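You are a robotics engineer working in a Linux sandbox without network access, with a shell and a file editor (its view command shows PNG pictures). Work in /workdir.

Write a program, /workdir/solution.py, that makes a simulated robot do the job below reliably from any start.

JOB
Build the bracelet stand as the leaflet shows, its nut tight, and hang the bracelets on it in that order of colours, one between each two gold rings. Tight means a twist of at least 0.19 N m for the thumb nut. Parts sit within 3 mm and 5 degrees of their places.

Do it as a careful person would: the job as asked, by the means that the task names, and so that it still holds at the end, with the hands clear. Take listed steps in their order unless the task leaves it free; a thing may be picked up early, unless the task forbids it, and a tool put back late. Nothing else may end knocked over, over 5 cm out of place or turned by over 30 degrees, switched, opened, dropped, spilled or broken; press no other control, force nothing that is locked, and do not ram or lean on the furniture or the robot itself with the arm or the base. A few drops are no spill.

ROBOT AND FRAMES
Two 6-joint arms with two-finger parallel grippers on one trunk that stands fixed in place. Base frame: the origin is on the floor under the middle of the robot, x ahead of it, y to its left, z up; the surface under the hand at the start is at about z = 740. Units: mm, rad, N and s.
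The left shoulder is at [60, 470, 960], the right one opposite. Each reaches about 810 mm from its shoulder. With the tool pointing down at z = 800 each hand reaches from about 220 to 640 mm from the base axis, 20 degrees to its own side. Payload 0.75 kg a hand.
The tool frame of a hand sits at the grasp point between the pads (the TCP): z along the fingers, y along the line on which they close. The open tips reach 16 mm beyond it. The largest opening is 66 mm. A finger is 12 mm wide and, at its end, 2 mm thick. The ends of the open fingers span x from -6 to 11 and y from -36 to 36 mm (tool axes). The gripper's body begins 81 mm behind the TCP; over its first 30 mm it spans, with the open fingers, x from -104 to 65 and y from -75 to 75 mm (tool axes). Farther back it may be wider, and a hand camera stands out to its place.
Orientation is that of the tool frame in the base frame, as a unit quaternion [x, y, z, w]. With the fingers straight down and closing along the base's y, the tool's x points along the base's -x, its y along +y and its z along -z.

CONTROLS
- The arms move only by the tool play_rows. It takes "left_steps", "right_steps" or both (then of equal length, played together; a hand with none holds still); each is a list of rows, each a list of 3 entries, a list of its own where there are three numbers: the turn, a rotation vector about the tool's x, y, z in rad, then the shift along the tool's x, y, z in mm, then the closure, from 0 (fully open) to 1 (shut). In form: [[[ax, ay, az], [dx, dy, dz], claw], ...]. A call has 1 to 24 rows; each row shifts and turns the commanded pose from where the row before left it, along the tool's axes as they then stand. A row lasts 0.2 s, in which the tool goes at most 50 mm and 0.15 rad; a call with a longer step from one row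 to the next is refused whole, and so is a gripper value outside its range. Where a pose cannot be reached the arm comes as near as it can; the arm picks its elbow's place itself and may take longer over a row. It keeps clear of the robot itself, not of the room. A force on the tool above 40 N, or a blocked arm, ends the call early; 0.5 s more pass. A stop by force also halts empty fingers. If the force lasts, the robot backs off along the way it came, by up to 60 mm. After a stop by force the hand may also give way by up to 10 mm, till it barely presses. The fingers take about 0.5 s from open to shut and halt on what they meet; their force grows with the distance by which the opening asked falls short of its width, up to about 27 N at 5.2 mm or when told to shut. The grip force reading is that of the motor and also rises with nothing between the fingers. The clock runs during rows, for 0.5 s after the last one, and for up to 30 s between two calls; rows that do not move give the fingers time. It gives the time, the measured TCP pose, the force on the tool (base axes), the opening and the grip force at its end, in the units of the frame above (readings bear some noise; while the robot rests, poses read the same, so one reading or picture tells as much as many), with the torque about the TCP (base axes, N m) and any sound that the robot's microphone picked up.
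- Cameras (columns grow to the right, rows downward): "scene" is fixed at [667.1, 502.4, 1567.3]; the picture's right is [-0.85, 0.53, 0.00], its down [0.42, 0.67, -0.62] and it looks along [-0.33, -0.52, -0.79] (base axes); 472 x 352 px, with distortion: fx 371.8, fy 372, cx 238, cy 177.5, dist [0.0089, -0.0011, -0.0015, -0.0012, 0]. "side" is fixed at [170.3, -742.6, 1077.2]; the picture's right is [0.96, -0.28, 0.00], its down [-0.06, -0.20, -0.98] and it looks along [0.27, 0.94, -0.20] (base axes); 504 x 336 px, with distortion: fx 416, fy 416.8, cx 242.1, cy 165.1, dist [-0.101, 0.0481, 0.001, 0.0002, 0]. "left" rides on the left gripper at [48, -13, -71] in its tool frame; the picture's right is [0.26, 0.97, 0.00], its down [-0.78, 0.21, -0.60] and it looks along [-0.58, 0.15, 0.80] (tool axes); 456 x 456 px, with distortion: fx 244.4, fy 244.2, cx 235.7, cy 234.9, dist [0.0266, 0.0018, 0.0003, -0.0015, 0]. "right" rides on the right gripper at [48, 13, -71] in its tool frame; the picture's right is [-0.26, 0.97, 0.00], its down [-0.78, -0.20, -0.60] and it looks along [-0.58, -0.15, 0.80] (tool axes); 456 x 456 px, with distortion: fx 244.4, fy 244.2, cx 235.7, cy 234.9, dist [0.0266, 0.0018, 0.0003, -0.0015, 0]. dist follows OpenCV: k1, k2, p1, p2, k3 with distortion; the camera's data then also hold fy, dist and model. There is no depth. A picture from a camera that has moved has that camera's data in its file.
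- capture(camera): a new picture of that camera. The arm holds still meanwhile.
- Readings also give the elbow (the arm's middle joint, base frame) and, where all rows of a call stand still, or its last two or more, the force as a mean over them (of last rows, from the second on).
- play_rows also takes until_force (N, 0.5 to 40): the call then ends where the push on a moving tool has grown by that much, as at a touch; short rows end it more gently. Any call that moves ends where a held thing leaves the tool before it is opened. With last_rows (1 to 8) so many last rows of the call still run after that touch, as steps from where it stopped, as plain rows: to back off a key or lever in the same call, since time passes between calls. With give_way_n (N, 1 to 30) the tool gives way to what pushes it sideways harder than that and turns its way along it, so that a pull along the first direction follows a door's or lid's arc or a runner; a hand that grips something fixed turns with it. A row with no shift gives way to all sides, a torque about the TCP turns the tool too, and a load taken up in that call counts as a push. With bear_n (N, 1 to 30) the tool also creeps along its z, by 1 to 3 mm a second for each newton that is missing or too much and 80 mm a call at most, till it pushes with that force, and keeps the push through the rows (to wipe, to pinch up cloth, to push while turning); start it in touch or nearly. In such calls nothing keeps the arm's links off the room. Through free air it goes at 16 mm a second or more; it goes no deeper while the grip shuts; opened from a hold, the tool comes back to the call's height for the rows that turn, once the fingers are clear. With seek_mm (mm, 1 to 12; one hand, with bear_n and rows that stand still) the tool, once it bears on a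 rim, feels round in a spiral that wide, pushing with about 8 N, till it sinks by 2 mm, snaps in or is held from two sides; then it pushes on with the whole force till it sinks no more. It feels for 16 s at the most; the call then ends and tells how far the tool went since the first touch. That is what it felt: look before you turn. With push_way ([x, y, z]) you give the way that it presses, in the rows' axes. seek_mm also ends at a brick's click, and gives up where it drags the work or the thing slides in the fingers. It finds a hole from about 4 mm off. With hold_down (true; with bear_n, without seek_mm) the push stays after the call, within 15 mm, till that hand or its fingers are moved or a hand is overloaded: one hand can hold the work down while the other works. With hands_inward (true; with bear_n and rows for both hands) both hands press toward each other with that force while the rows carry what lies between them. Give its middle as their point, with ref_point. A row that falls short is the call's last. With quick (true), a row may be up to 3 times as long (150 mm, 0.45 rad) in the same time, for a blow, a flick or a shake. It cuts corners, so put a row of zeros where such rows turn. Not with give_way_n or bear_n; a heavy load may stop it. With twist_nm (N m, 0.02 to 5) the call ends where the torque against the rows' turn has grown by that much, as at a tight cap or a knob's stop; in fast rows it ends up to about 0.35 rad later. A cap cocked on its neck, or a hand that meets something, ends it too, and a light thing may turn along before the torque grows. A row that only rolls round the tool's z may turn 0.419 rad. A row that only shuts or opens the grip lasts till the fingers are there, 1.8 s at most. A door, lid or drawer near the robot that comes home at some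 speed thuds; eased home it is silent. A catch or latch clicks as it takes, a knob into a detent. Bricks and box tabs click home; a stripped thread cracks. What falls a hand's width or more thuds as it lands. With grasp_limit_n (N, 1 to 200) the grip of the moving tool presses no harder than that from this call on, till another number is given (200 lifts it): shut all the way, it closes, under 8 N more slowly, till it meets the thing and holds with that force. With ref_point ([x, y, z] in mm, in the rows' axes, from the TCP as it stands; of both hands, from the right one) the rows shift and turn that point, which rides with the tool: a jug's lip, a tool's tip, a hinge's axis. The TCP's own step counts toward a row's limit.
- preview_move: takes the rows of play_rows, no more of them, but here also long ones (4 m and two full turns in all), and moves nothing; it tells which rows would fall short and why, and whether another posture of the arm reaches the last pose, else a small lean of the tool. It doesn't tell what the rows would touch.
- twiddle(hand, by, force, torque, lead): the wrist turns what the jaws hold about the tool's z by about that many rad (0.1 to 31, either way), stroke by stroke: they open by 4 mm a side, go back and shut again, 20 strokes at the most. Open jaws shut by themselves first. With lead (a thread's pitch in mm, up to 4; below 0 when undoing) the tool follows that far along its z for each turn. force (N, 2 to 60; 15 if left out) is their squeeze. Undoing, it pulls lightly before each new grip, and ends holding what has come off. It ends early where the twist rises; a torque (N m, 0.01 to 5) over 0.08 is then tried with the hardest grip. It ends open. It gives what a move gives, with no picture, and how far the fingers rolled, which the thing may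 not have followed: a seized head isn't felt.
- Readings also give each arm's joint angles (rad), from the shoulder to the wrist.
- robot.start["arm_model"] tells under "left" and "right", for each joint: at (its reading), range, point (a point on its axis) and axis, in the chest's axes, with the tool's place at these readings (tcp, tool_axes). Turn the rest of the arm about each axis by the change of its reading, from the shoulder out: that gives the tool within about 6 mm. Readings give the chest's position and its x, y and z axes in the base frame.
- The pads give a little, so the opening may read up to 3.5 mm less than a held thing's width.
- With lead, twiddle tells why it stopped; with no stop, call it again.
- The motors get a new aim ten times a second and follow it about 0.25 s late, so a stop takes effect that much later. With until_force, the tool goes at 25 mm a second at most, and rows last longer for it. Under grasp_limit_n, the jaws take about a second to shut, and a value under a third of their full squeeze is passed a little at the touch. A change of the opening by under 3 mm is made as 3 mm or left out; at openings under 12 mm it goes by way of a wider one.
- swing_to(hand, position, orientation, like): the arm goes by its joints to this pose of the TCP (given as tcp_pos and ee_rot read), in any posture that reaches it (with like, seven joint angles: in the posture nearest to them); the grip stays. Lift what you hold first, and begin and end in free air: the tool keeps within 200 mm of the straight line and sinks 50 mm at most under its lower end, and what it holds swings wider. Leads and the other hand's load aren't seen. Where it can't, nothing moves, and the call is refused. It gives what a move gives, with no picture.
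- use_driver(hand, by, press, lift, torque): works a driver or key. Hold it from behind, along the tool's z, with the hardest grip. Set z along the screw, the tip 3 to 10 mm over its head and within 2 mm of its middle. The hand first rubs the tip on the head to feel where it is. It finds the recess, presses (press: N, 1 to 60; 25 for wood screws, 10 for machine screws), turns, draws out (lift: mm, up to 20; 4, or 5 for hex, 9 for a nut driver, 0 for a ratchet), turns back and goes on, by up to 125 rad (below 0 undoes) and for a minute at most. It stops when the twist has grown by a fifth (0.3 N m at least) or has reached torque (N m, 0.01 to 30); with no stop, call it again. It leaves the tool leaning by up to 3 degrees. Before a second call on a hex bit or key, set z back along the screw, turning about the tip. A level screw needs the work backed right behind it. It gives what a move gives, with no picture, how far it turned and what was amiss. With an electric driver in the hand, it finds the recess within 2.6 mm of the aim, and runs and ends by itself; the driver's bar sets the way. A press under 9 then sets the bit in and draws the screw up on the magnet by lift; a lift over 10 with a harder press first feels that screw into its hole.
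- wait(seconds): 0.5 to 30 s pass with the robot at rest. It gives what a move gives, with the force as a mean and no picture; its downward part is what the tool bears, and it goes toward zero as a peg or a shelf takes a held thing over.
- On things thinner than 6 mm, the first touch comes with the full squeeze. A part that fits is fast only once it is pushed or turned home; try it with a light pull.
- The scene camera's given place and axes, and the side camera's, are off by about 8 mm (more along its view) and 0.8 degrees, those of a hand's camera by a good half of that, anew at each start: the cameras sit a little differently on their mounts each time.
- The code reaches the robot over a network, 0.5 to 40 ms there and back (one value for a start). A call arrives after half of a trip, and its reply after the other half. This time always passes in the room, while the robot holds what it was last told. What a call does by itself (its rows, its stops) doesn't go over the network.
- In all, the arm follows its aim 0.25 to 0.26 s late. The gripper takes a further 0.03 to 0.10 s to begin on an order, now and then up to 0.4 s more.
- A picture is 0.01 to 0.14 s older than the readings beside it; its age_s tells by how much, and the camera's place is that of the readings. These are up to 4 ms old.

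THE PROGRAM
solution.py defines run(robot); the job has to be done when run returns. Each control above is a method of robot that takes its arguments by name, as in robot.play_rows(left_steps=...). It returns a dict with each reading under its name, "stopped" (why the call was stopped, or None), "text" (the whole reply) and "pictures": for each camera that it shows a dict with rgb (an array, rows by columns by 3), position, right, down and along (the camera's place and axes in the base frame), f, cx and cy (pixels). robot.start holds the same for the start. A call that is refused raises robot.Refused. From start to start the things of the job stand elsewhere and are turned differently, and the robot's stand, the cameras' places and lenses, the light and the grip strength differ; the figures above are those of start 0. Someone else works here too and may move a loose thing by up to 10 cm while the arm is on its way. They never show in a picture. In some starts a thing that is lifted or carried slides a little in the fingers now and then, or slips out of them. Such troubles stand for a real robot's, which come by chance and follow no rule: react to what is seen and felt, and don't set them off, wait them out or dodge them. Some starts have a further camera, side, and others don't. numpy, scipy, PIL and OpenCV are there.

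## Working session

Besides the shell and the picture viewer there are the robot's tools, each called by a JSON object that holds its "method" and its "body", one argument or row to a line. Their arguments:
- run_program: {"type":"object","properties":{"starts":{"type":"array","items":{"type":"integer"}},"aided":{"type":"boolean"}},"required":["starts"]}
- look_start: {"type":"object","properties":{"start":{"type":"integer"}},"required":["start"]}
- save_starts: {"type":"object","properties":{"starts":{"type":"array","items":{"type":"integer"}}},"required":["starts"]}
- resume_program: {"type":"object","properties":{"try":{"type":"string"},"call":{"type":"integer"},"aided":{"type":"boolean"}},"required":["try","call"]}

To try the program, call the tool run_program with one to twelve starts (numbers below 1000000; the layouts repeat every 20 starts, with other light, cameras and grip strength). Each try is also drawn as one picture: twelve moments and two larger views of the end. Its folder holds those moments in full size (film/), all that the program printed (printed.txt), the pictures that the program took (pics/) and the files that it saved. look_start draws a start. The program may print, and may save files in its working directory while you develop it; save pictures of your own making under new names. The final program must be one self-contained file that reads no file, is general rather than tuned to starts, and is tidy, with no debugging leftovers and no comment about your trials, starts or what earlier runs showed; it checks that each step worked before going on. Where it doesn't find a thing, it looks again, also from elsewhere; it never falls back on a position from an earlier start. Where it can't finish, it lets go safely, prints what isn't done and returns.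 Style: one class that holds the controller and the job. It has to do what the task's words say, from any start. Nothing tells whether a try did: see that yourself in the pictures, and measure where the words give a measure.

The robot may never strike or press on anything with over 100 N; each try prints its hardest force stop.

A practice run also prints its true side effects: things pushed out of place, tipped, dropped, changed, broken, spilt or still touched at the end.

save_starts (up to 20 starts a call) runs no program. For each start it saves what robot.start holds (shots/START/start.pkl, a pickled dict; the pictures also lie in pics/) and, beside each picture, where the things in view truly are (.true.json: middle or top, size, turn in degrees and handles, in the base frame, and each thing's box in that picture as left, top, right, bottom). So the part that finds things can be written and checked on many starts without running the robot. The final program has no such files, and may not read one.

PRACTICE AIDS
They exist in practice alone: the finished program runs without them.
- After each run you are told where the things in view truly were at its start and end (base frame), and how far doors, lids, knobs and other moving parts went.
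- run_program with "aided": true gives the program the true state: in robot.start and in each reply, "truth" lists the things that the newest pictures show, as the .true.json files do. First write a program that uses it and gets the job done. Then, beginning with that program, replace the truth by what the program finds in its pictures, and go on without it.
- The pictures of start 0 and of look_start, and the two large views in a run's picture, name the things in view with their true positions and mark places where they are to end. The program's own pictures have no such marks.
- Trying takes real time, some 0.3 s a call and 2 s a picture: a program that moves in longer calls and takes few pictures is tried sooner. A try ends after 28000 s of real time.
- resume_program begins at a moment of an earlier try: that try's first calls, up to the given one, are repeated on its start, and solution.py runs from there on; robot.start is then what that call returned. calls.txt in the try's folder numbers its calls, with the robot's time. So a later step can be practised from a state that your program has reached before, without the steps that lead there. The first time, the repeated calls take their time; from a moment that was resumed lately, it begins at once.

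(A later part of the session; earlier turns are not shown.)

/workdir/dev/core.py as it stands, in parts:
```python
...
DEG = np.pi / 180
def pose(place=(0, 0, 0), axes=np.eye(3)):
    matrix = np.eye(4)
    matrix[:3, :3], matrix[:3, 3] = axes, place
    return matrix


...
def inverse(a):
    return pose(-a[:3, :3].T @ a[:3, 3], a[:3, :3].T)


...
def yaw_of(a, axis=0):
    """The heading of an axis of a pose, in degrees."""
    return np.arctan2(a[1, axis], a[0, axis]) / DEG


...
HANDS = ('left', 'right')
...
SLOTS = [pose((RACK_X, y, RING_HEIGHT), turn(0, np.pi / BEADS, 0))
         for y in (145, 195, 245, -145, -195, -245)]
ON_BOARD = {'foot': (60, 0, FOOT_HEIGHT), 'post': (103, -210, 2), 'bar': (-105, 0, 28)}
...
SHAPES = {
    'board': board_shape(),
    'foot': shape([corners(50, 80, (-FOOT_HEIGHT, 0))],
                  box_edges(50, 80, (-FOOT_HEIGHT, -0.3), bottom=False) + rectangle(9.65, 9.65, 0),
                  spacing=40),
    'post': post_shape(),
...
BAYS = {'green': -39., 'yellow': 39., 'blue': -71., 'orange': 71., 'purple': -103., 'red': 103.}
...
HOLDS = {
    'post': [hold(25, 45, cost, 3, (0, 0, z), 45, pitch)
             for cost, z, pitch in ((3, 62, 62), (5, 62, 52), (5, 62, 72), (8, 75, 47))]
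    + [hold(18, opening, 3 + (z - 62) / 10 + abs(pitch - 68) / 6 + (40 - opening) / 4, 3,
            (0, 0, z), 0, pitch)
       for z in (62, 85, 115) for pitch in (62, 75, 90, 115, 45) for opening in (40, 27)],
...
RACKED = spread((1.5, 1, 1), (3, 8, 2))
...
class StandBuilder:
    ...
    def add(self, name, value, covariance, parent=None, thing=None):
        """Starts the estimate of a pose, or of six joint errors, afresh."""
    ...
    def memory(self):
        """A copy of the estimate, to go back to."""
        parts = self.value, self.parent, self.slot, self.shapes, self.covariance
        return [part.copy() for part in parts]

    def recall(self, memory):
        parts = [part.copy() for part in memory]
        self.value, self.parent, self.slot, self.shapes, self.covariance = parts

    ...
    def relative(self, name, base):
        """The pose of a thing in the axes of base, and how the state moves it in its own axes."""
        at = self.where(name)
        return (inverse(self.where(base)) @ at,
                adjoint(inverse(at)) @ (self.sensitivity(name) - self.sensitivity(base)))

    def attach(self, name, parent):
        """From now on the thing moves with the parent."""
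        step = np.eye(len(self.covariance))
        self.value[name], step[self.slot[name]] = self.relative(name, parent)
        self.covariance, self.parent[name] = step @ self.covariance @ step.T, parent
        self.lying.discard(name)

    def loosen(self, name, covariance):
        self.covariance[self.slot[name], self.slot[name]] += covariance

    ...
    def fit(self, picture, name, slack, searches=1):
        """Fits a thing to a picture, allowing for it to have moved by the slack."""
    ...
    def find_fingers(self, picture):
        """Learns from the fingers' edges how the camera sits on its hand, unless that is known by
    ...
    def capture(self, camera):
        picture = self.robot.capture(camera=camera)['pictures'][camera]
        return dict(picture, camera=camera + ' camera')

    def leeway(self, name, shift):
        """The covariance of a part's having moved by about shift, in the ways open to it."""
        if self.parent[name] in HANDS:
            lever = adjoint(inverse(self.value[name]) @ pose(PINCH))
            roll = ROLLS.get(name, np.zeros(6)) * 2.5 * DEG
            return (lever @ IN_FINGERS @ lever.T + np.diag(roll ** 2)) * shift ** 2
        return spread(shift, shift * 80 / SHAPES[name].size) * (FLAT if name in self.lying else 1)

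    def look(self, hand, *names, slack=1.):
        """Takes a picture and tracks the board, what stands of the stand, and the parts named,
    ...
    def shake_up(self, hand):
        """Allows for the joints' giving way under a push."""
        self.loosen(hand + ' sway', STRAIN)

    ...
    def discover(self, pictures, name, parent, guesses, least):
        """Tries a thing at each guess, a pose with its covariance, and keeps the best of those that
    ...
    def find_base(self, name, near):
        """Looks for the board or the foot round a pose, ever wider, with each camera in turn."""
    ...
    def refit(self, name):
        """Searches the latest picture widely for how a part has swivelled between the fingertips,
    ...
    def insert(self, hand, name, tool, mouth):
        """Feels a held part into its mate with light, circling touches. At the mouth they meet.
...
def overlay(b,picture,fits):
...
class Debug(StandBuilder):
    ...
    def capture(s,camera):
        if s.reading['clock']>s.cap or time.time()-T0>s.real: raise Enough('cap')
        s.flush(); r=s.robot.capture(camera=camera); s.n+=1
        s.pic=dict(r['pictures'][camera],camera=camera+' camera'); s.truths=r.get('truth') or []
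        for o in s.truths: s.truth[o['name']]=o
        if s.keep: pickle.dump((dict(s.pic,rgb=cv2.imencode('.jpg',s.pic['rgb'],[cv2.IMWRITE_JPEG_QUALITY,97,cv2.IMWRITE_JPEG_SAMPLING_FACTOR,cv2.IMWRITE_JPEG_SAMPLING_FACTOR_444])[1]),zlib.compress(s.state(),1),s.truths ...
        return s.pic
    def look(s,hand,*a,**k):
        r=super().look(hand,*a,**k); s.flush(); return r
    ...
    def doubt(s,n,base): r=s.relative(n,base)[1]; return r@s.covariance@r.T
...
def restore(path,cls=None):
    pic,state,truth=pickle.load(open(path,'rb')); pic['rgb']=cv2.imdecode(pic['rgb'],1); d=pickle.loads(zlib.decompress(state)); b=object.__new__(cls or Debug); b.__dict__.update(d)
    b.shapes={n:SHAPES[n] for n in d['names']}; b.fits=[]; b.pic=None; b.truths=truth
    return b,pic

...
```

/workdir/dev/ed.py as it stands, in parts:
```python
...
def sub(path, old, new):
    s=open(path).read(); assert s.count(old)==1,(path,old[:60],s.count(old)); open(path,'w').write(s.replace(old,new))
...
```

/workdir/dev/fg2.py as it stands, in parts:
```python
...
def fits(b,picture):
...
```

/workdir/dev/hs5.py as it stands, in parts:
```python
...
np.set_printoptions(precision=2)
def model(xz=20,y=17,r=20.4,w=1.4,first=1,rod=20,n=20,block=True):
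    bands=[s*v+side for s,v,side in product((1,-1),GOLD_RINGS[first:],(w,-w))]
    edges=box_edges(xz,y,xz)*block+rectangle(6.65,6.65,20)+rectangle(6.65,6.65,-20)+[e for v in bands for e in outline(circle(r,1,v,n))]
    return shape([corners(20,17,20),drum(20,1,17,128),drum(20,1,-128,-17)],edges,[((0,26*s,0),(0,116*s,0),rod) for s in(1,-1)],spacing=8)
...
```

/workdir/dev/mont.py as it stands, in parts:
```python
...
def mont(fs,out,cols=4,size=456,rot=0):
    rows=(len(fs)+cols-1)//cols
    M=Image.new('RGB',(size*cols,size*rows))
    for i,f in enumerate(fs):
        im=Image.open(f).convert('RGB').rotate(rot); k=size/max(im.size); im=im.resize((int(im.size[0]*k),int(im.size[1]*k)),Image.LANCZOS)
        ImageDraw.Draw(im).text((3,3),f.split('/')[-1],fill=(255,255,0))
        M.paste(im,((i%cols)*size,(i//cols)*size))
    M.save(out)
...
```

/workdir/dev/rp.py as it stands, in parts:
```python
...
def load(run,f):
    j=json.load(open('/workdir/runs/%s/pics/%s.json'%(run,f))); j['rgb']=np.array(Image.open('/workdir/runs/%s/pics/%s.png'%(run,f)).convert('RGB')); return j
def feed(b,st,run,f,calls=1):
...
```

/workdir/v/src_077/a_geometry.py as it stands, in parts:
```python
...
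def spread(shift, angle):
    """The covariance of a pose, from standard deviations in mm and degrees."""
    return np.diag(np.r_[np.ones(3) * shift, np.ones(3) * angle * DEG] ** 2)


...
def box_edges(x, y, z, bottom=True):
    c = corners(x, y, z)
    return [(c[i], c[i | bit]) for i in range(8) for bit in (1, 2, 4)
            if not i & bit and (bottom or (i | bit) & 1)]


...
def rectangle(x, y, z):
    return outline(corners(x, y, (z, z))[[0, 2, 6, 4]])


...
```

```bash
cd /workdir/dev && python - <<'E'
s=open('hs5.py').read()
s=s.replace("block=True):","block=True,last=119):").replace("GOLD_RINGS[first:]","(23,55,87,last)[first:]")
i=s.index("M={"); j=s.index("res={}")
s=s[:i]+"M={'old':model(),'119.7':model(last=119.7),'120':model(last=120),'120.3':model(last=120.3),'120 all':model(19.85,16.9,20.43,1.32,0,last=120),'120 blk+w':model(19.85,16.9,20.4,1.3,1,last=120)}\n"+s[j:]
open('hs5.py','w').write(s)
E
python hs5.py; grep -n "GOLD_RINGS\|BAYS = " ../src/*.py
```

```text
('119.7', '318') [-0.38 -0.37 -0.9  -0.3  -0.44 -0.38] 0.661
('119.7', '325') [0.39 0.61 0.22 0.73 0.15 0.92] 0.641
('120', '318') [-0.23 -0.51 -0.63 -0.52  0.16 -0.67] 0.667
('120', '325') [0.58 0.48 0.66 0.44 0.64 0.16] 0.649
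('120 all', '318') [-0.22 -0.6  -0.28 -0.57 -0.12 -0.55] 0.717
('120 all', '325') [0.85 0.46 0.72 0.24 0.57 0.19] 0.693
('120 blk+w', '318') [-0.22 -0.54 -0.58 -0.5   0.02 -0.67] 0.715
('120 blk+w', '325') [0.7  0.49 0.44 0.33 0.54 0.05] 0.698
('120.3', '318') [-0.05 -0.66 -0.35 -0.67  0.68 -0.95] 0.654
('120.3', '325') [ 0.79  0.36  0.82  0.16  1.05 -0.22] 0.647
('old', '318') [-0.49 -0.27 -1.47  0.26 -1.95  0.56] 0.598
('old', '325') [ 0.04  0.84 -0.65  1.42 -1.16  1.6 ] 0.599
../src/a_geometry.py:287:GOLD_RINGS = (23., 55., 87., 119.)
../src/a_geometry.py:335:    bands = [s * y + side for s, y, side in product((1, -1), GOLD_RINGS[1:], (1.4, -1.4))]
../src/a_geometry.py:377:BAYS = {'green': -39., 'yellow': 39., 'blue': -71., 'orange': 71., 'purple': -103., 'red': 103.}
```

```bash
cd /workdir/dev && cat > hs6.py <<'E'
exec(open('hs5.py').read().split("M={")[0])
M={'old':model(),'120':model(last=120),'1.3':model(19.85,16.9,20.4,1.3,1,last=120),'1.25':model(19.85,16.9,20.4,1.25,1,last=120)}
for run in sorted(glob.glob('/workdir/runs/076_*'))+['/workdir/runs/069_start241']:
  acc={}
  for f in sorted(glob.glob(run+'/p[0-9]*.pkl'))[3:]:
    b,pic=restore(f); b.note=lambda *a:0
    if 'bar' not in b.shapes or 'scene' in pic['camera'] or len(b.done)==4 and int(f[-7:-4])%3: continue
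    r=[]
    for m,T in M.items():
        b.shapes['bar']=T; fit=b.fit(pic,'bar',spread(1,1),1); r.append(fit.share if fit else np.nan)
    if np.isfinite(r).all(): acc.setdefault(len(b.done) if not 5<len(b.done)<11 else 5,[]).append(r)
  for k,v in sorted(acc.items()): v=np.array(v); print(run[-3:],k,len(v),v.mean(0),v.min(0))
E
python hs6.py; sed -n 333,342p ../src/a_geometry.py
```

```text
318 0 1 [0.75 0.81 0.52 0.52] [0.75 0.81 0.52 0.52]
318 1 4 [0.68 0.69 0.68 0.66] [0.66 0.66 0.66 0.65]
318 2 9 [0.67 0.66 0.63 0.61] [0.6  0.59 0.56 0.57]
318 3 28 [0.57 0.59 0.61 0.61] [0.5  0.48 0.48 0.48]
318 4 38 [0.6  0.6  0.62 0.61] [0.52 0.52 0.55 0.55]
318 5 50 [0.61 0.67 0.72 0.71] [0.47 0.54 0.59 0.59]
318 11 2 [0.52 0.63 0.67 0.67] [0.5  0.6  0.63 0.64]
325 0 2 [0.62 0.62 0.6  0.59] [0.57 0.57 0.54 0.54]
325 3 26 [0.61 0.63 0.67 0.65] [0.55 0.56 0.61 0.58]
325 4 44 [0.53 0.56 0.61 0.6 ] [0.42 0.49 0.52 0.51]
325 5 71 [0.63 0.66 0.69 0.69] [0.5  0.56 0.56 0.57]
325 11 2 [0.54 0.63 0.64 0.64] [0.52 0.61 0.64 0.64]
241 0 4 [0.66 0.71 0.72 0.71] [0.63 0.68 0.67 0.66]
241 2 6 [0.6  0.6  0.64 0.63] [0.54 0.57 0.6  0.59]
241 3 26 [0.64 0.67 0.7  0.68] [0.57 0.58 0.63 0.6 ]

def bar_shape():
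    bands = [s * y + side for s, y, side in product((1, -1), GOLD_RINGS[1:], (1.4, -1.4))]
    edges = box_edges(20, 17, 20) + rectangle(6.65, 6.65, 20) + rectangle(6.65, 6.65, -20)
    edges += [edge for y in bands for edge in outline(circle(20.4, 1, y, 20))]
    return shape([corners(20, 17, 20), drum(20, 1, 17, 128), drum(20, 1, -128, -17)], edges,
                 [((0, 26 * s, 0), (0, 116 * s, 0), 20) for s in (1, -1)], spacing=8)


def sleeve_shape():
```

```bash
cd /workdir && python - <<'E'
exec(open('dev/ed.py').read())
sub(A,"GOLD_RINGS = (23., 55., 87., 119.)","GOLD_RINGS = (23., 55., 87., 120.)")
sub(A,"GOLD_RINGS[1:], (1.4, -1.4))]","GOLD_RINGS[1:], (1.35, -1.35))]")
sub(A,"edges = box_edges(20, 17, 20) + rectangle(6.65","edges = box_edges(19.85, 16.9, 19.85) + rectangle(6.65")
sub(A,"'purple': -103., 'red': 103.}","'purple': -103.5, 'red': 103.5}")
E
sh dev/b.sh; grep -n "BAYS = " src/a_geometry.py | awk '{print length($0)}'; ls runs/078_start351/pics/*.png | sed 's/.*\///; s/.png//' | head -100 | tr '\n' ' '; cat dev/mont.py
```

```text
102
000_left 000_right 000_scene 000_side 001_left 002_right 003_scene 007_left 010_right 012_left 015_right 017_left 020_right 024_left 028_right 033_left 040_right 043_left 050_right 053_right 055_right 057_right 060_right 062_right 065_right 068_right 073_left 075_left 078_left 080_left 082_left 087_left 089_left 094_left 095_right 097_left 098_right 100_left 101_right 104_left 105_right 107_left 108_right 110_left 111_right 113_left 114_right 116_left 117_right 120_left 121_right 123_left 124_right 126_left 127_right 129_left 130_right 133_left 134_right 136_left 137_right 139_left 140_right 142_left 143_right 145_left 146_right 149_left 150_right 152_left 153_right 155_left 156_right 158_left 159_right 161_left 162_right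 165_left 166_right 168_left 169_right 171_left 172_right 174_left 175_right 177_left 178_right 181_left 182_right 184_left 185_right 187_left 188_right 190_left 191_right 193_left 194_right 196_left 197_right 200_left import sys,glob
from PIL import Image, ImageDraw
def mont(fs,out,cols=4,size=456,rot=0):
    rows=(len(fs)+cols-1)//cols
    M=Image.new('RGB',(size*cols,size*rows))
    for i,f in enumerate(fs):
        im=Image.open(f).convert('RGB').rotate(rot); k=size/max(im.size); im=im.resize((int(im.size[0]*k),int(im.size[1]*k)),Image.LANCZOS)
        ImageDraw.Draw(im).text((3,3),f.split('/')[-1],fill=(255,255,0))
        M.paste(im,((i%cols)*size,(i//cols)*size))
    M.save(out)
if __name__=='__main__':
    fs=[f for f in sorted(glob.glob(sys.argv[1])) if '000_' not in f]
    a,b=int(sys.argv[2]),int(sys.argv[3])
    mont(fs[a:b],'/workdir/v/a.png',int(sys.argv[4]) if len(sys.argv)>4 else 4,int(sys.argv[5]) if len(sys.argv)>5 else 456)
```

View /workdir/runs/078_start351/film.png

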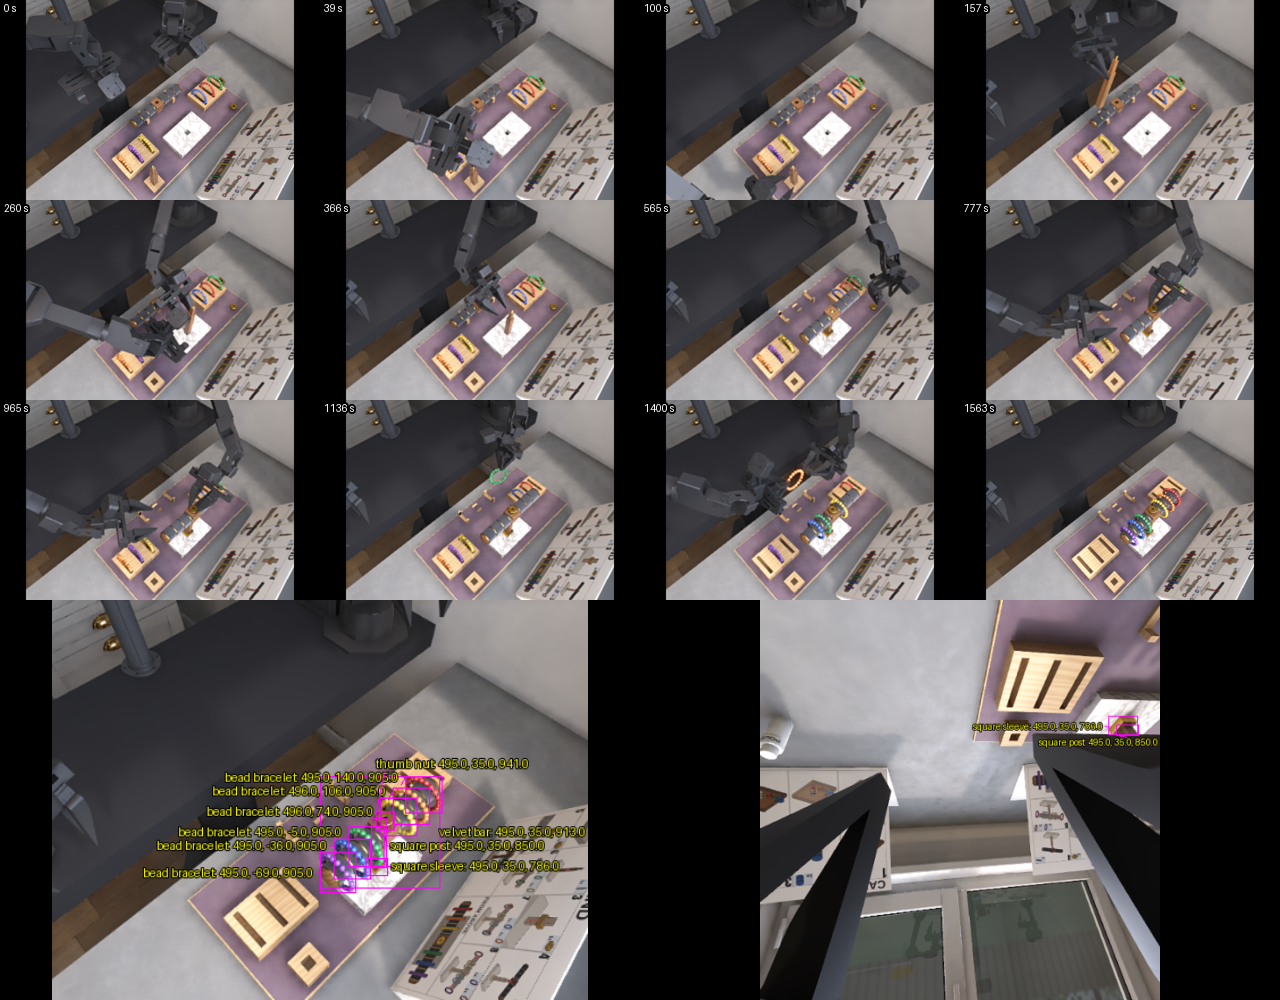

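```bash
cd /workdir && ls runs/078_start351/pics/*.png | sed 's/.*\///; s/.png//' | sed -n '125,175p' | tr '\n' ' '; python - <<'E'
import sys; sys.path.insert(0,'dev')
from mont import mont
mont(['runs/078_start351/pics/%s.png'%f for f in '062_right 065_right 068_right 082_left 089_left 095_right 101_right 105_right 114_right 121_right 137_right 153_right'.split()],'v/a.png',4,400)
E
```

```text
244_right 246_left 247_right 249_left 250_right 252_left 253_right 255_left 256_right 259_left 260_right 262_left 263_right 265_left 266_right 268_left 269_right 271_left 272_right 274_left 275_right 278_left 279_right 281_left 282_right 284_left 285_right 287_left 288_right 290_left 291_right 298_left 302_left 304_left 306_left 308_left 310_left 314_left 317_left 318_right 320_left 321_right 323_left 324_right 326_left 327_right 329_left 330_right 333_left 334_right 336_left 
```

View /workdir/v/a.png

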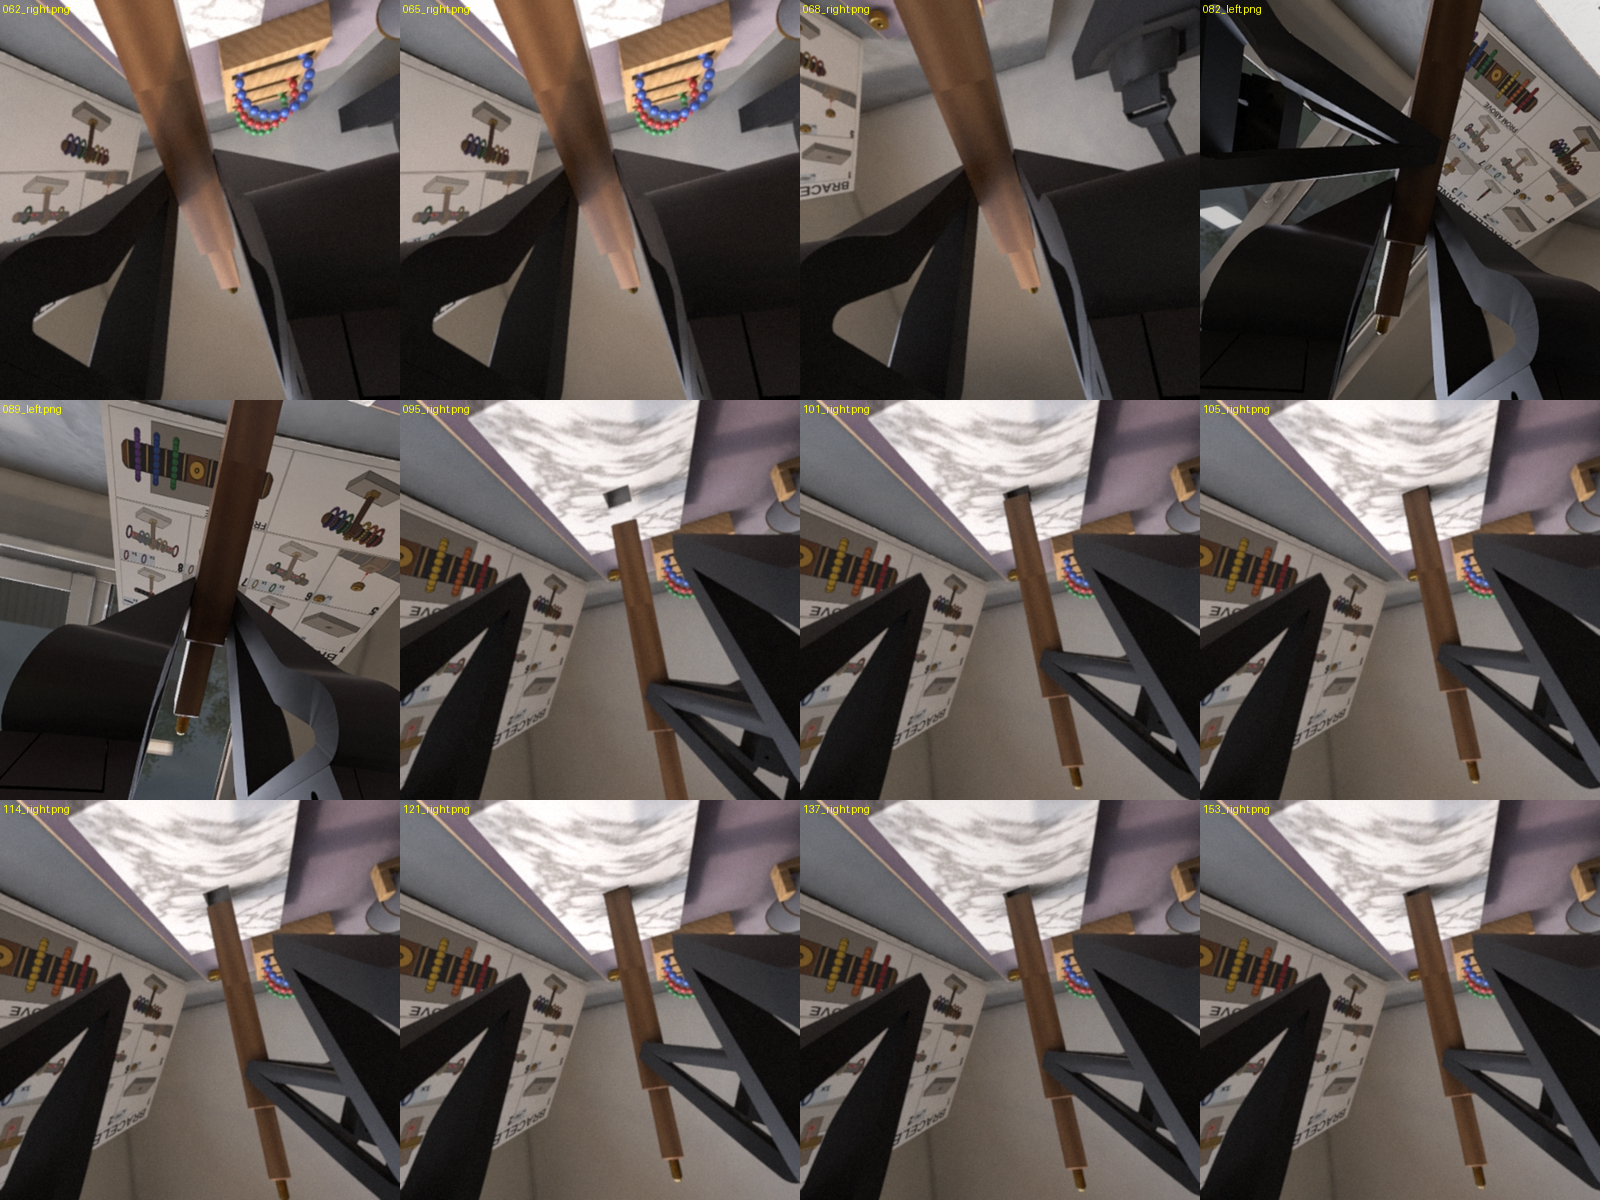

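{"method": "save_starts", "body": {
  "starts": [351]
}}

```text
shots/351: start.pkl, pics/000_scene.true.json, pics/000_right.true.json, pics/000_left.true.json, pics/000_side.true.json
```

```bash
cd /workdir/dev && cat > rp8.py <<'E'
from rp import *
import glob
run='078_start351'
st=pickle.load(open('/workdir/shots/351/start.pkl','rb'))
FS=[f.split('/')[-1][:-4] for f in sorted(glob.glob('/workdir/runs/%s/pics/*.png'%run))]
b=Debug(SimpleNamespace(start=st)); b.reading=dict(st); b.flush=lambda:0; b.note=lambda *a:0
for h in HANDS: b.find_fingers(dict(st['pictures'][h],camera=h+' camera'))
b.capture=lambda c:dict(load(run,'003_scene'),camera='scene camera'); b.find_base('board',b.site)
for name,place in ON_BOARD.items(): b.add(name,pose(place),spread((1,1,.2),(.3,.3,1)),'board',SHAPES[name])
for name,slot in zip(BAYS,SLOTS): b.add(name,slot,RACKED,'board',SHAPES[name])
def twist(v): a=v[1,:3]; return round(float((np.arctan2(a[1],a[0])/DEG+45)%90-45),1)
ims=[]; low=False
for f in FS:
    k=int(f[:3])
    if not 7<=k<=292: continue
    pair=k>=94
    h=feed(b,st,run,f,0 if pair and 'right' in f else 1)
    if k==94: feed(b,st,run,'095_right',1); feed(b,st,run,f,0)
    if k<50:
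        b.look(h); b.find_fingers(b.picture); continue
    if k==60: b.reading['right_gripper_width']=17; b.shapes.pop('post')
    if 60<=k<82: b.look(h); continue
    if k==82: b.reading['left_gripper_width']=17; b.shake_up('left'); b.reading['right_gripper_width']=66; continue
    if k==87:
        feed(b,st,run,'010_right',1); feed(b,st,run,f,0)
        print(b.discover([b.capture(h)],'post','left',[(inverse(w.tool),spread(3,3)) for w in HOLDS['post'] if w.width==18],.45))
    if low and h=='left': b.shake_up('left')
    r=b.look(h,'post',slack=3 if k<96 else .5); fits=dict(b.fits); low=k>100
    if k>=87 and (h=='right' or k<96): print(f[:5],r['post'],np.round(b.relative('post','foot')[0][:3,3],1),'yaw',round((yaw_of(b.relative('post','foot')[0])+45)%90-45,1),'lean',b.relative('post','foot')[0][:2,2]/DEG,'tw',twist(b.value['post']),' '.join('%s:%.2f/%d'%(n[:3],f.share,f.count) for n,f in fits.items() if f and n!='board'))
    if k in(120,121): ims.append(overlay(b,b.picture,b.fits))
cv2.imwrite('/workdir/v/a.png',np.hstack(ims)[...,::-1])
E
python rp8.py
```

```text
Traceback (most recent call last):
  File "/workdir/dev/rp8.py", line 22, in <module>
    if 60<=k<82: b.look(h); continue
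                 ~~~~~~^^^
  File "/workdir/dev/core.py", line 2381, in look
    r=super().look(hand,*a,**k); s.flush(); return r
  File "/workdir/dev/core.py", line 1150, in look
    raise lost(name)
RuntimeError: the board is not where it should be
```

```bash
cd /workdir/dev && sed -i 's/    if 60<=k<82: b.look(h); continue/    if 60<=k<82: continue/' rp8.py && python rp8.py 2>&1 | cut -c1-130
```

```text
True
087_l True [-126.6 -113.8  168.6] yaw -0.4 lean [ 0.5 25.5] tw -0.2 pos:0.77/115 foo:0.96/25
089_l True [-3.6  0.4 22.7] yaw -2.2 lean [1.5 0.2] tw -0.2 pos:0.78/117
094_l True [-3.4  0.7 22.6] yaw -2.2 lean [1.5 0.2] tw -0.1 pos:0.77/116
095_r True [-0.9  2.8 22.9] yaw -1.8 lean [ 1.2 -0. ] tw -0.2 foo:0.90/76 pos:0.81/85
098_r True [-0.6 -0.9  6.8] yaw -2.8 lean [ 0.4 -0. ] tw -0.3 foo:0.91/69 pos:0.84/104
101_r True [ 1.3 -0.5  3.3] yaw -2.7 lean [-0.  -0.1] tw -0.3 foo:0.91/70 pos:0.85/104
105_r True [ 1.4 -1.6 -1. ] yaw -3.2 lean [ 0.2 -0.4] tw -0.3 foo:0.92/65 pos:0.89/105
108_r True [-0.1 -1.   6.7] yaw -2.8 lean [ 0.  -0.3] tw -0.4 foo:0.91/68 pos:0.83/101
111_r True [ 0.3 -2.   2.2] yaw -2.9 lean [-0.2  0. ] tw -0.4 foo:0.89/68 pos:0.85/104
114_r True [ 0.1 -0.8  9. ] yaw -2.9 lean [-0.3  0. ] tw -0.4 foo:0.89/70 pos:0.84/98
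117_r True [ 0.7 -1.2  2. ] yaw -2.9 lean [-0.3  0. ] tw -0.5 foo:0.90/69 pos:0.83/102
121_r True [ 0.8 -0.8 -2. ] yaw -3.3 lean [-0.2 -0.7] tw -0.5 foo:0.89/65 pos:0.84/99
124_r True [0.9 0.5 4.7] yaw -3.0 lean [-0.1 -0.6] tw -0.5 foo:0.92/71 pos:0.85/104
127_r True [0.7 0.3 0.5] yaw -2.8 lean [-0.  -0.4] tw -0.5 foo:0.91/69 pos:0.84/102
130_r True [-0.2  0.2 -2.5] yaw -2.9 lean [ 0.6 -0.7] tw -0.6 foo:0.90/69 pos:0.85/99
134_r True [ 0.8 -1.   6.2] yaw -2.8 lean [-0.1 -0.3] tw -0.6 foo:0.91/71 pos:0.85/105
137_r True [ 0.2 -1.5  3.1] yaw -2.7 lean [-0.1 -0.1] tw -0.6 foo:0.88/67 pos:0.84/103
140_r True [ 2.  -3.5 -1. ] yaw -3.4 lean [-0.2 -0.3] tw -0.5 foo:0.90/63 pos:0.87/103
143_r True [-0.   0.6  5. ] yaw -2.9 lean [ 0.3 -0.6] tw -0.5 foo:0.90/70 pos:0.85/105
146_r True [-0.4  0.4  2.1] yaw -2.7 lean [ 0.1 -0.6] tw -0.5 foo:0.92/70 pos:0.83/102
150_r True [-0.7 -0.2  3. ] yaw -3.0 lean [ 0.2 -0.7] tw -0.5 foo:0.92/69 pos:0.83/102
153_r True [ 0.6 -1.3  2. ] yaw -2.9 lean [-0.3 -0. ] tw -0.5 foo:0.90/69 pos:0.85/105
156_r True [ 0.9 -0.1 -2. ] yaw -3.5 lean [-0.3 -0.5] tw -0.5 foo:0.88/68 pos:0.85/98
159_r True [ 0.2 -1.3  7.1] yaw -3.2 lean [-0.1 -0.3] tw -0.5 foo:0.89/70 pos:0.80/98
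162_r True [ 0.8 -1.8  3.3] yaw -3.3 lean [-0.2 -0.3] tw -0.5 foo:0.89/68 pos:0.85/104
166_r True [ 0.1 -0.1 -2.4] yaw -2.7 lean [ 0.6 -0.5] tw -0.8 foo:0.88/66 pos:0.86/101
169_r True [ 1.  -1.2  7.2] yaw -2.5 lean [-0.2 -0.5] tw -0.7 foo:0.89/69 pos:0.86/103
172_r True [ 1.1 -0.6  4. ] yaw -2.5 lean [-0.3 -0.4] tw -0.7 foo:0.93/71 pos:0.85/104
175_r True [ 0.6 -2.7 -1.2] yaw -2.8 lean [ 0.2 -0.2] tw -0.6 foo:0.90/63 pos:0.86/102
178_r True [0.  0.5 6.9] yaw -2.0 lean [-0.1 -0.9] tw -0.6 foo:0.92/69 pos:0.77/93
182_r True [ 0.1 -3.   2.9] yaw -2.5 lean [ 0.  -0.2] tw -0.6 foo:0.91/67 pos:0.86/106
185_r True [ 0.5 -3.6  7. ] yaw -2.3 lean [-0.2  0.3] tw -0.6 foo:0.89/69 pos:0.86/103
188_r True [ 0.3 -2.1  1.7] yaw -2.4 lean [-0.2 -0.1] tw -0.6 foo:0.88/68 pos:0.86/104
191_r True [ 1.5 -1.8 -1.3] yaw -2.7 lean [ 0.2 -0.1] tw -0.5 foo:0.90/64 pos:0.88/104
194_r True [-0.2  0.6  6.7] yaw -2.1 lean [ 0.1 -1. ] tw -0.6 foo:0.89/68 pos:0.79/95
197_r True [2.  1.2 4.6] yaw -1.9 lean [-0.3 -0.2] tw -0.5 foo:0.91/70 pos:0.70/81
201_r True [0.4 3.  5.7] yaw -1.8 lean [ 0.2 -0.5] tw -0.5 foo:0.89/70 pos:0.74/91
204_r True [ 0.5 -0.5  1.7] yaw -2.3 lean [0.1 0.2] tw -0.5 foo:0.91/68 pos:0.82/100
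207_r True [ 0.6 -0.3 -2.5] yaw -2.7 lean [-0.  -0.2] tw -0.5 foo:0.89/68 pos:0.86/98
210_r True [ 0.1 -0.7  7.3] yaw -2.2 lean [0.3 0.3] tw -0.5 foo:0.89/69 pos:0.87/103
213_r True [ 0.5 -0.6  2.7] yaw -2.0 lean [0.3 0.3] tw -0.5 foo:0.90/69 pos:0.81/93
217_r True [ 0.5 -0.7 -2.1] yaw -2.5 lean [0.6 0. ] tw -0.4 foo:0.91/65 pos:0.86/100
228_r True [ 4.1  1.5 25.4] yaw 1.4 lean [-0.9 -0.2] tw -0.4 foo:0.89/75 pos:0.71/80
231_r True [-1.  -0.4  6.8] yaw 0.6 lean [ 0.1 -0.3] tw -0.4 foo:0.89/67 pos:0.73/84
234_r True [ 0.9 -0.2  2.6] yaw 0.7 lean [-0.1 -0.1] tw -0.4 foo:0.87/66 pos:0.73/84
238_r True [ 2.  -3.6 -1.1] yaw -0.1 lean [-0.4 -0. ] tw -0.4 foo:0.89/63 pos:0.79/88
241_r True [ 0.3 -1.3  5.6] yaw 0.2 lean [-0.  0.] tw -0.3 foo:0.88/69 pos:0.76/87
244_r True [ 0.2 -4.1  2.3] yaw 0.0 lean [0.2 0.4] tw -0.3 foo:0.86/67 pos:0.81/95
247_r True [-0.  -2.9 -1. ] yaw 0.0 lean [0.1 0.7] tw -0.3 foo:0.87/62 pos:0.78/86
250_r True [ 0.8 -2.   7.9] yaw -0.3 lean [-0.1  0.1] tw -0.3 foo:0.85/67 pos:0.81/91
253_r True [ 0.1 -4.1  2.7] yaw -0.3 lean [0.2 0.6] tw -0.3 foo:0.89/69 pos:0.82/94
256_r True [ 0.2 -5.7  8.4] yaw -0.7 lean [0.1 0.6] tw -0.3 foo:0.86/66 pos:0.84/96
260_r True [-0.3 -6.3  1.3] yaw -1.0 lean [0.2 0.6] tw -0.2 foo:0.88/61 pos:0.81/96
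263_r True [ 0.8 -6.6 -1.9] yaw -1.3 lean [-0.1  0.6] tw -0.2 foo:0.89/63 pos:0.84/96
266_r True [ 0.3 -2.6  6.5] yaw -0.7 lean [0.1 0. ] tw -0.2 foo:0.88/69 pos:0.81/94
269_r True [ 0.2 -5.2  2.7] yaw -0.7 lean [-0.1  0.3] tw -0.2 foo:0.88/63 pos:0.84/101
272_r True [ 1.1 -0.7 -1.1] yaw -0.6 lean [-0.1  0.1] tw -0.2 foo:0.86/66 pos:0.79/89
275_r True [ 0.7 -2.4 11.4] yaw 0.8 lean [0.  0.9] tw -0.2 foo:0.86/68 pos:0.73/83
279_r True [0.3 0.5 3.7] yaw 0.7 lean [-0.1  0.3] tw -0.2 foo:0.88/68 pos:0.73/84
282_r True [ 0.   0.1 -4.6] yaw 0.2 lean [-0.  0.] tw -0.3 foo:0.86/67 pos:0.76/84
285_r True [  0.5   0.5 -20.7] yaw -0.4 lean [-0.1 -0.8] tw -0.3 foo:0.86/66 pos:0.81/81
288_r True [  0.3   0.4 -20.3] yaw -0.3 lean [-0.1 -0.7] tw -0.3 foo:0.87/68 pos:0.80/78
291_r False [-87.8  -4.7  -7.9] yaw 3.1 lean [23.4  1.3] tw -3.2 foo:0.74/68 pos:0.21/21
```

```bash
cd /workdir/dev && sed -n 44,66p ../runs/078_start351/calls.txt | tr '\n' ';'; python - <<'E'
s=open('rp8.py').read()
i=s.index("ims=[]; low=False")
s=s[:i]+'''
import copy
def step(b,f,slack,names=('post',),loud=True):
    k=int(f[:3]); h=feed(b,st,run,f,0 if k>=94 and 'right' in f else 1)
    if k==94: feed(b,st,run,'095_right',1); feed(b,st,run,f,0)
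    r=b.look(h,*names,slack=slack); fits=dict(b.fits)
    if names and loud: print(f[:5],r['post'],b.parent['post'],'tw',twist(b.value['post']),'sd',round(np.sqrt(b.doubt('post',b.parent['post'])[5,5])/DEG,1),'yaw',round((yaw_of(b.relative('post','foot')[0])+45)%90-45,1),' '.join('%s:%.2f/%d'%(n[:3],f.share,f.count) for n,f in fits.items() if f))
F={int(f[:3]):f for f in FS}
for k in F:
    if 7<=k<50: step(b,F[k],1,()); b.find_fingers(b.picture)
def grip(b,h,w): b.reading[h+'_gripper_width']=w; b.shake_up(h); b.attach('post',h); b.loosen('post',spread(1,160/186))
b.reading['right_gripper_width']=45
for k,s in ((50,3),(53,1),(55,1)): step(b,F[k],s)
grip(b,'right',24); step(b,F[57],1); b.shake_up('right'); step(b,F[60],3); b.reading['right_gripper_width']=17
step(b,F[62],3); step(b,F[65],3); b.refit('post'); step(b,F[68],3); b.reading['left_gripper_width']=40
for k,s in ((73,3),(75,1),(78,1),(80,1)): step(b,F[k],s)
grip(b,'left',17); step(b,F[82],1); b.reading['right_gripper_width']=66; feed(b,st,run,'010_right',1)
for extra in (0,1,2):
    c=copy.copy(b); c.recall(b.memory()); c.reading=dict(b.reading); c.loosen('post',c.leeway('post',extra)); print('extra',extra)
    for k in (87,89,94,95,97,98,100,101): step(c,F[k],3 if k<96 else .5,loud=k in(87,95,101))
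'''
open('rp9.py','w').write(s)
E
python rp9.py 2>&1 | cut -c1-130
```

```text
44 104.6 s capture;45 108.2 s play_rows;46 108.2 s capture;47 112.0 s play_rows;48 112.0 s capture;49 117.7 s play_rows;50 117.7 s capture;51 128.1 s play_rows;52 128.1 s capture;53 130.1 s play_rows;54 136.3 s play_rows;55 139.3 s play_rows;56 139.3 s capture;57 142.5 s play_rows;58 142.5 s capture;59 145.6 s play_rows;60 145.6 s capture;61 147.0 s play_rows;62 147.0 s capture;63 148.5 s play_rows;64 148.5 s capture;65 149.9 s play_rows;66 152.7 s play_rows;050_r True board tw 0.5 sd 0.7 yaw -0.5 boa:0.69/114 foo:0.78/63 pos:0.77/88
053_r True board tw 0.6 sd 0.6 yaw -0.6 boa:0.68/113 foo:0.85/75 pos:0.66/85
055_r True board tw 0.4 sd 0.4 yaw -0.4 boa:0.70/98 foo:0.88/80 pos:0.75/143
057_r True right tw -0.3 sd 0.5 yaw -0.4 boa:0.67/99 foo:0.88/81 pos:0.71/134
060_r True right tw -0.0 sd 0.4 yaw -0.6 boa:0.63/46 foo:0.81/42 pos:0.50/105
062_r True right tw 0.1 sd 0.4 yaw -0.8 boa:0.73/108 foo:0.77/53 pos:0.58/63
065_r True right tw 0.1 sd 0.3 yaw -0.8 boa:0.81/112 foo:0.94/55 pos:0.58/63
068_r True right tw 0.1 sd 0.4 yaw -0.5 boa:0.55/16 pos:0.59/64
073_l True right tw -0.3 sd 0.3 yaw -0.0 boa:0.95/20 foo:0.94/21 pos:0.68/52
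075_l True right tw -0.1 sd 0.3 yaw -0.3 foo:0.76/28 pos:0.78/107
078_l True right tw -0.0 sd 0.3 yaw -0.3 boa:0.97/21 foo:0.97/25 pos:0.78/116
080_l True right tw 0.0 sd 0.2 yaw -0.3 boa:0.96/22 foo:0.97/26 pos:0.72/111
082_l True left tw -1.7 sd 0.7 yaw 1.3 boa:0.97/22 foo:0.98/26 pos:0.67/70
extra 0
087_l True left tw -2.6 sd 0.6 yaw 2.0 foo:0.97/26 pos:0.76/86
095_r True left tw -3.1 sd 0.4 yaw 0.5 boa:0.72/69 foo:0.90/76 pos:0.86/86
101_r True left tw -3.3 sd 0.3 yaw 0.1 boa:0.50/48 foo:0.91/71 pos:0.79/92
extra 1
087_l True left tw -3.9 sd 0.9 yaw 3.1 foo:0.97/26 pos:0.76/87
095_r True left tw -3.7 sd 0.5 yaw 1.1 boa:0.72/70 foo:0.90/75 pos:0.86/85
101_r True left tw -3.7 sd 0.3 yaw 0.4 boa:0.58/56 foo:0.91/71 pos:0.78/92
extra 2
087_l True left tw -4.2 sd 0.9 yaw 3.3 foo:0.97/26 pos:0.77/87
095_r True left tw -3.7 sd 0.5 yaw 1.1 boa:0.72/70 foo:0.90/76 pos:0.85/85
101_r True left tw -3.7 sd 0.3 yaw 0.4 boa:0.58/56 foo:0.91/70 pos:0.78/92
```

```bash
cd /workdir && cp solution.py /tmp/sol_before.py && cmp solution.py v/final_077.py && python dev/final.py && awk 'length>100' solution.py; wc solution.py; diff v/final_077.py solution.py; du -sh runs; ls runs | tail -40; df -h /workdir
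```

```text
unused {'__init__', '_', 'run'}
undefined {'refusal', 'StandBuilder'}
no such attribute set()
2297 lines
  2296  14109 113961 solution.py
287c287
< GOLD_RINGS = (23., 55., 87., 119.)
---
> GOLD_RINGS = (23., 55., 87., 120.)
335,336c335,336
<     bands = [s * y + side for s, y, side in product((1, -1), GOLD_RINGS[1:], (1.4, -1.4))]
<     edges = box_edges(20, 17, 20) + rectangle(6.65, 6.65, 20) + rectangle(6.65, 6.65, -20)
---
>     bands = [s * y + side for s, y, side in product((1, -1), GOLD_RINGS[1:], (1.35, -1.35))]
>     edges = box_edges(19.85, 16.9, 19.85) + rectangle(6.65, 6.65, 20) + rectangle(6.65, 6.65, -20)
377c377
< BAYS = {'green': -39., 'yellow': 39., 'blue': -71., 'orange': 71., 'purple': -103., 'red': 103.}
---
> BAYS = {'green': -39., 'yellow': 39., 'blue': -71., 'orange': 71., 'purple': -103.5, 'red': 103.5}
2.4G	runs
074_start314
074_start315
074_start316
074_start317
074_start318
074_start319
074_start321
074_start325
074_start329
074_start336
075_start101
075_start318
075_start87
075_start96
076_start318
076_start325
077_start340
077_start341
077_start342
077_start343
077_start344
077_start345
077_start346
077_start347
077_start348
077_start349
077_start356
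077_start358
078_start350
078_start351
078_start352
078_start353
078_start354
078_start355
078_start357
078_start359
078_start361
078_start365
078_start367
078_start378
Filesystem      Size  Used Avail Use% Mounted on
/dev/vda        252G  4.3G   77G   6% /
```

```bash
cd /workdir && cp solution.py v/final_079.py && mkdir -p v/src_079 && cp src/* v/src_079/ 2>/dev/null; du -sh runs/* | sort -h | tail -12; for d in runs/07[0-8]_*; do rm -rf $d/pics; done; find runs -name '*.pkl' -size +2M | head; du -sh runs
```

```text
29M	runs/064_start56
29M	runs/065_start201
30M	runs/059_start91
31M	runs/074_start318
35M	runs/064_start101
85M	runs/078_start378
86M	runs/077_start341
92M	runs/078_start352
108M	runs/077_start340
124M	runs/078_start351
160M	runs/076_start318
184M	runs/076_start325
runs/065_start208/start.pkl
runs/067_start41/start.pkl
runs/059_start91/start.pkl
runs/049_start55/start.pkl
runs/057_start75/start.pkl
runs/065_start202/start.pkl
runs/075_start318/start.pkl
runs/049_start58/start.pkl
runs/049_start59/start.pkl
runs/070_start6/start.pkl
1.8G	runs
```

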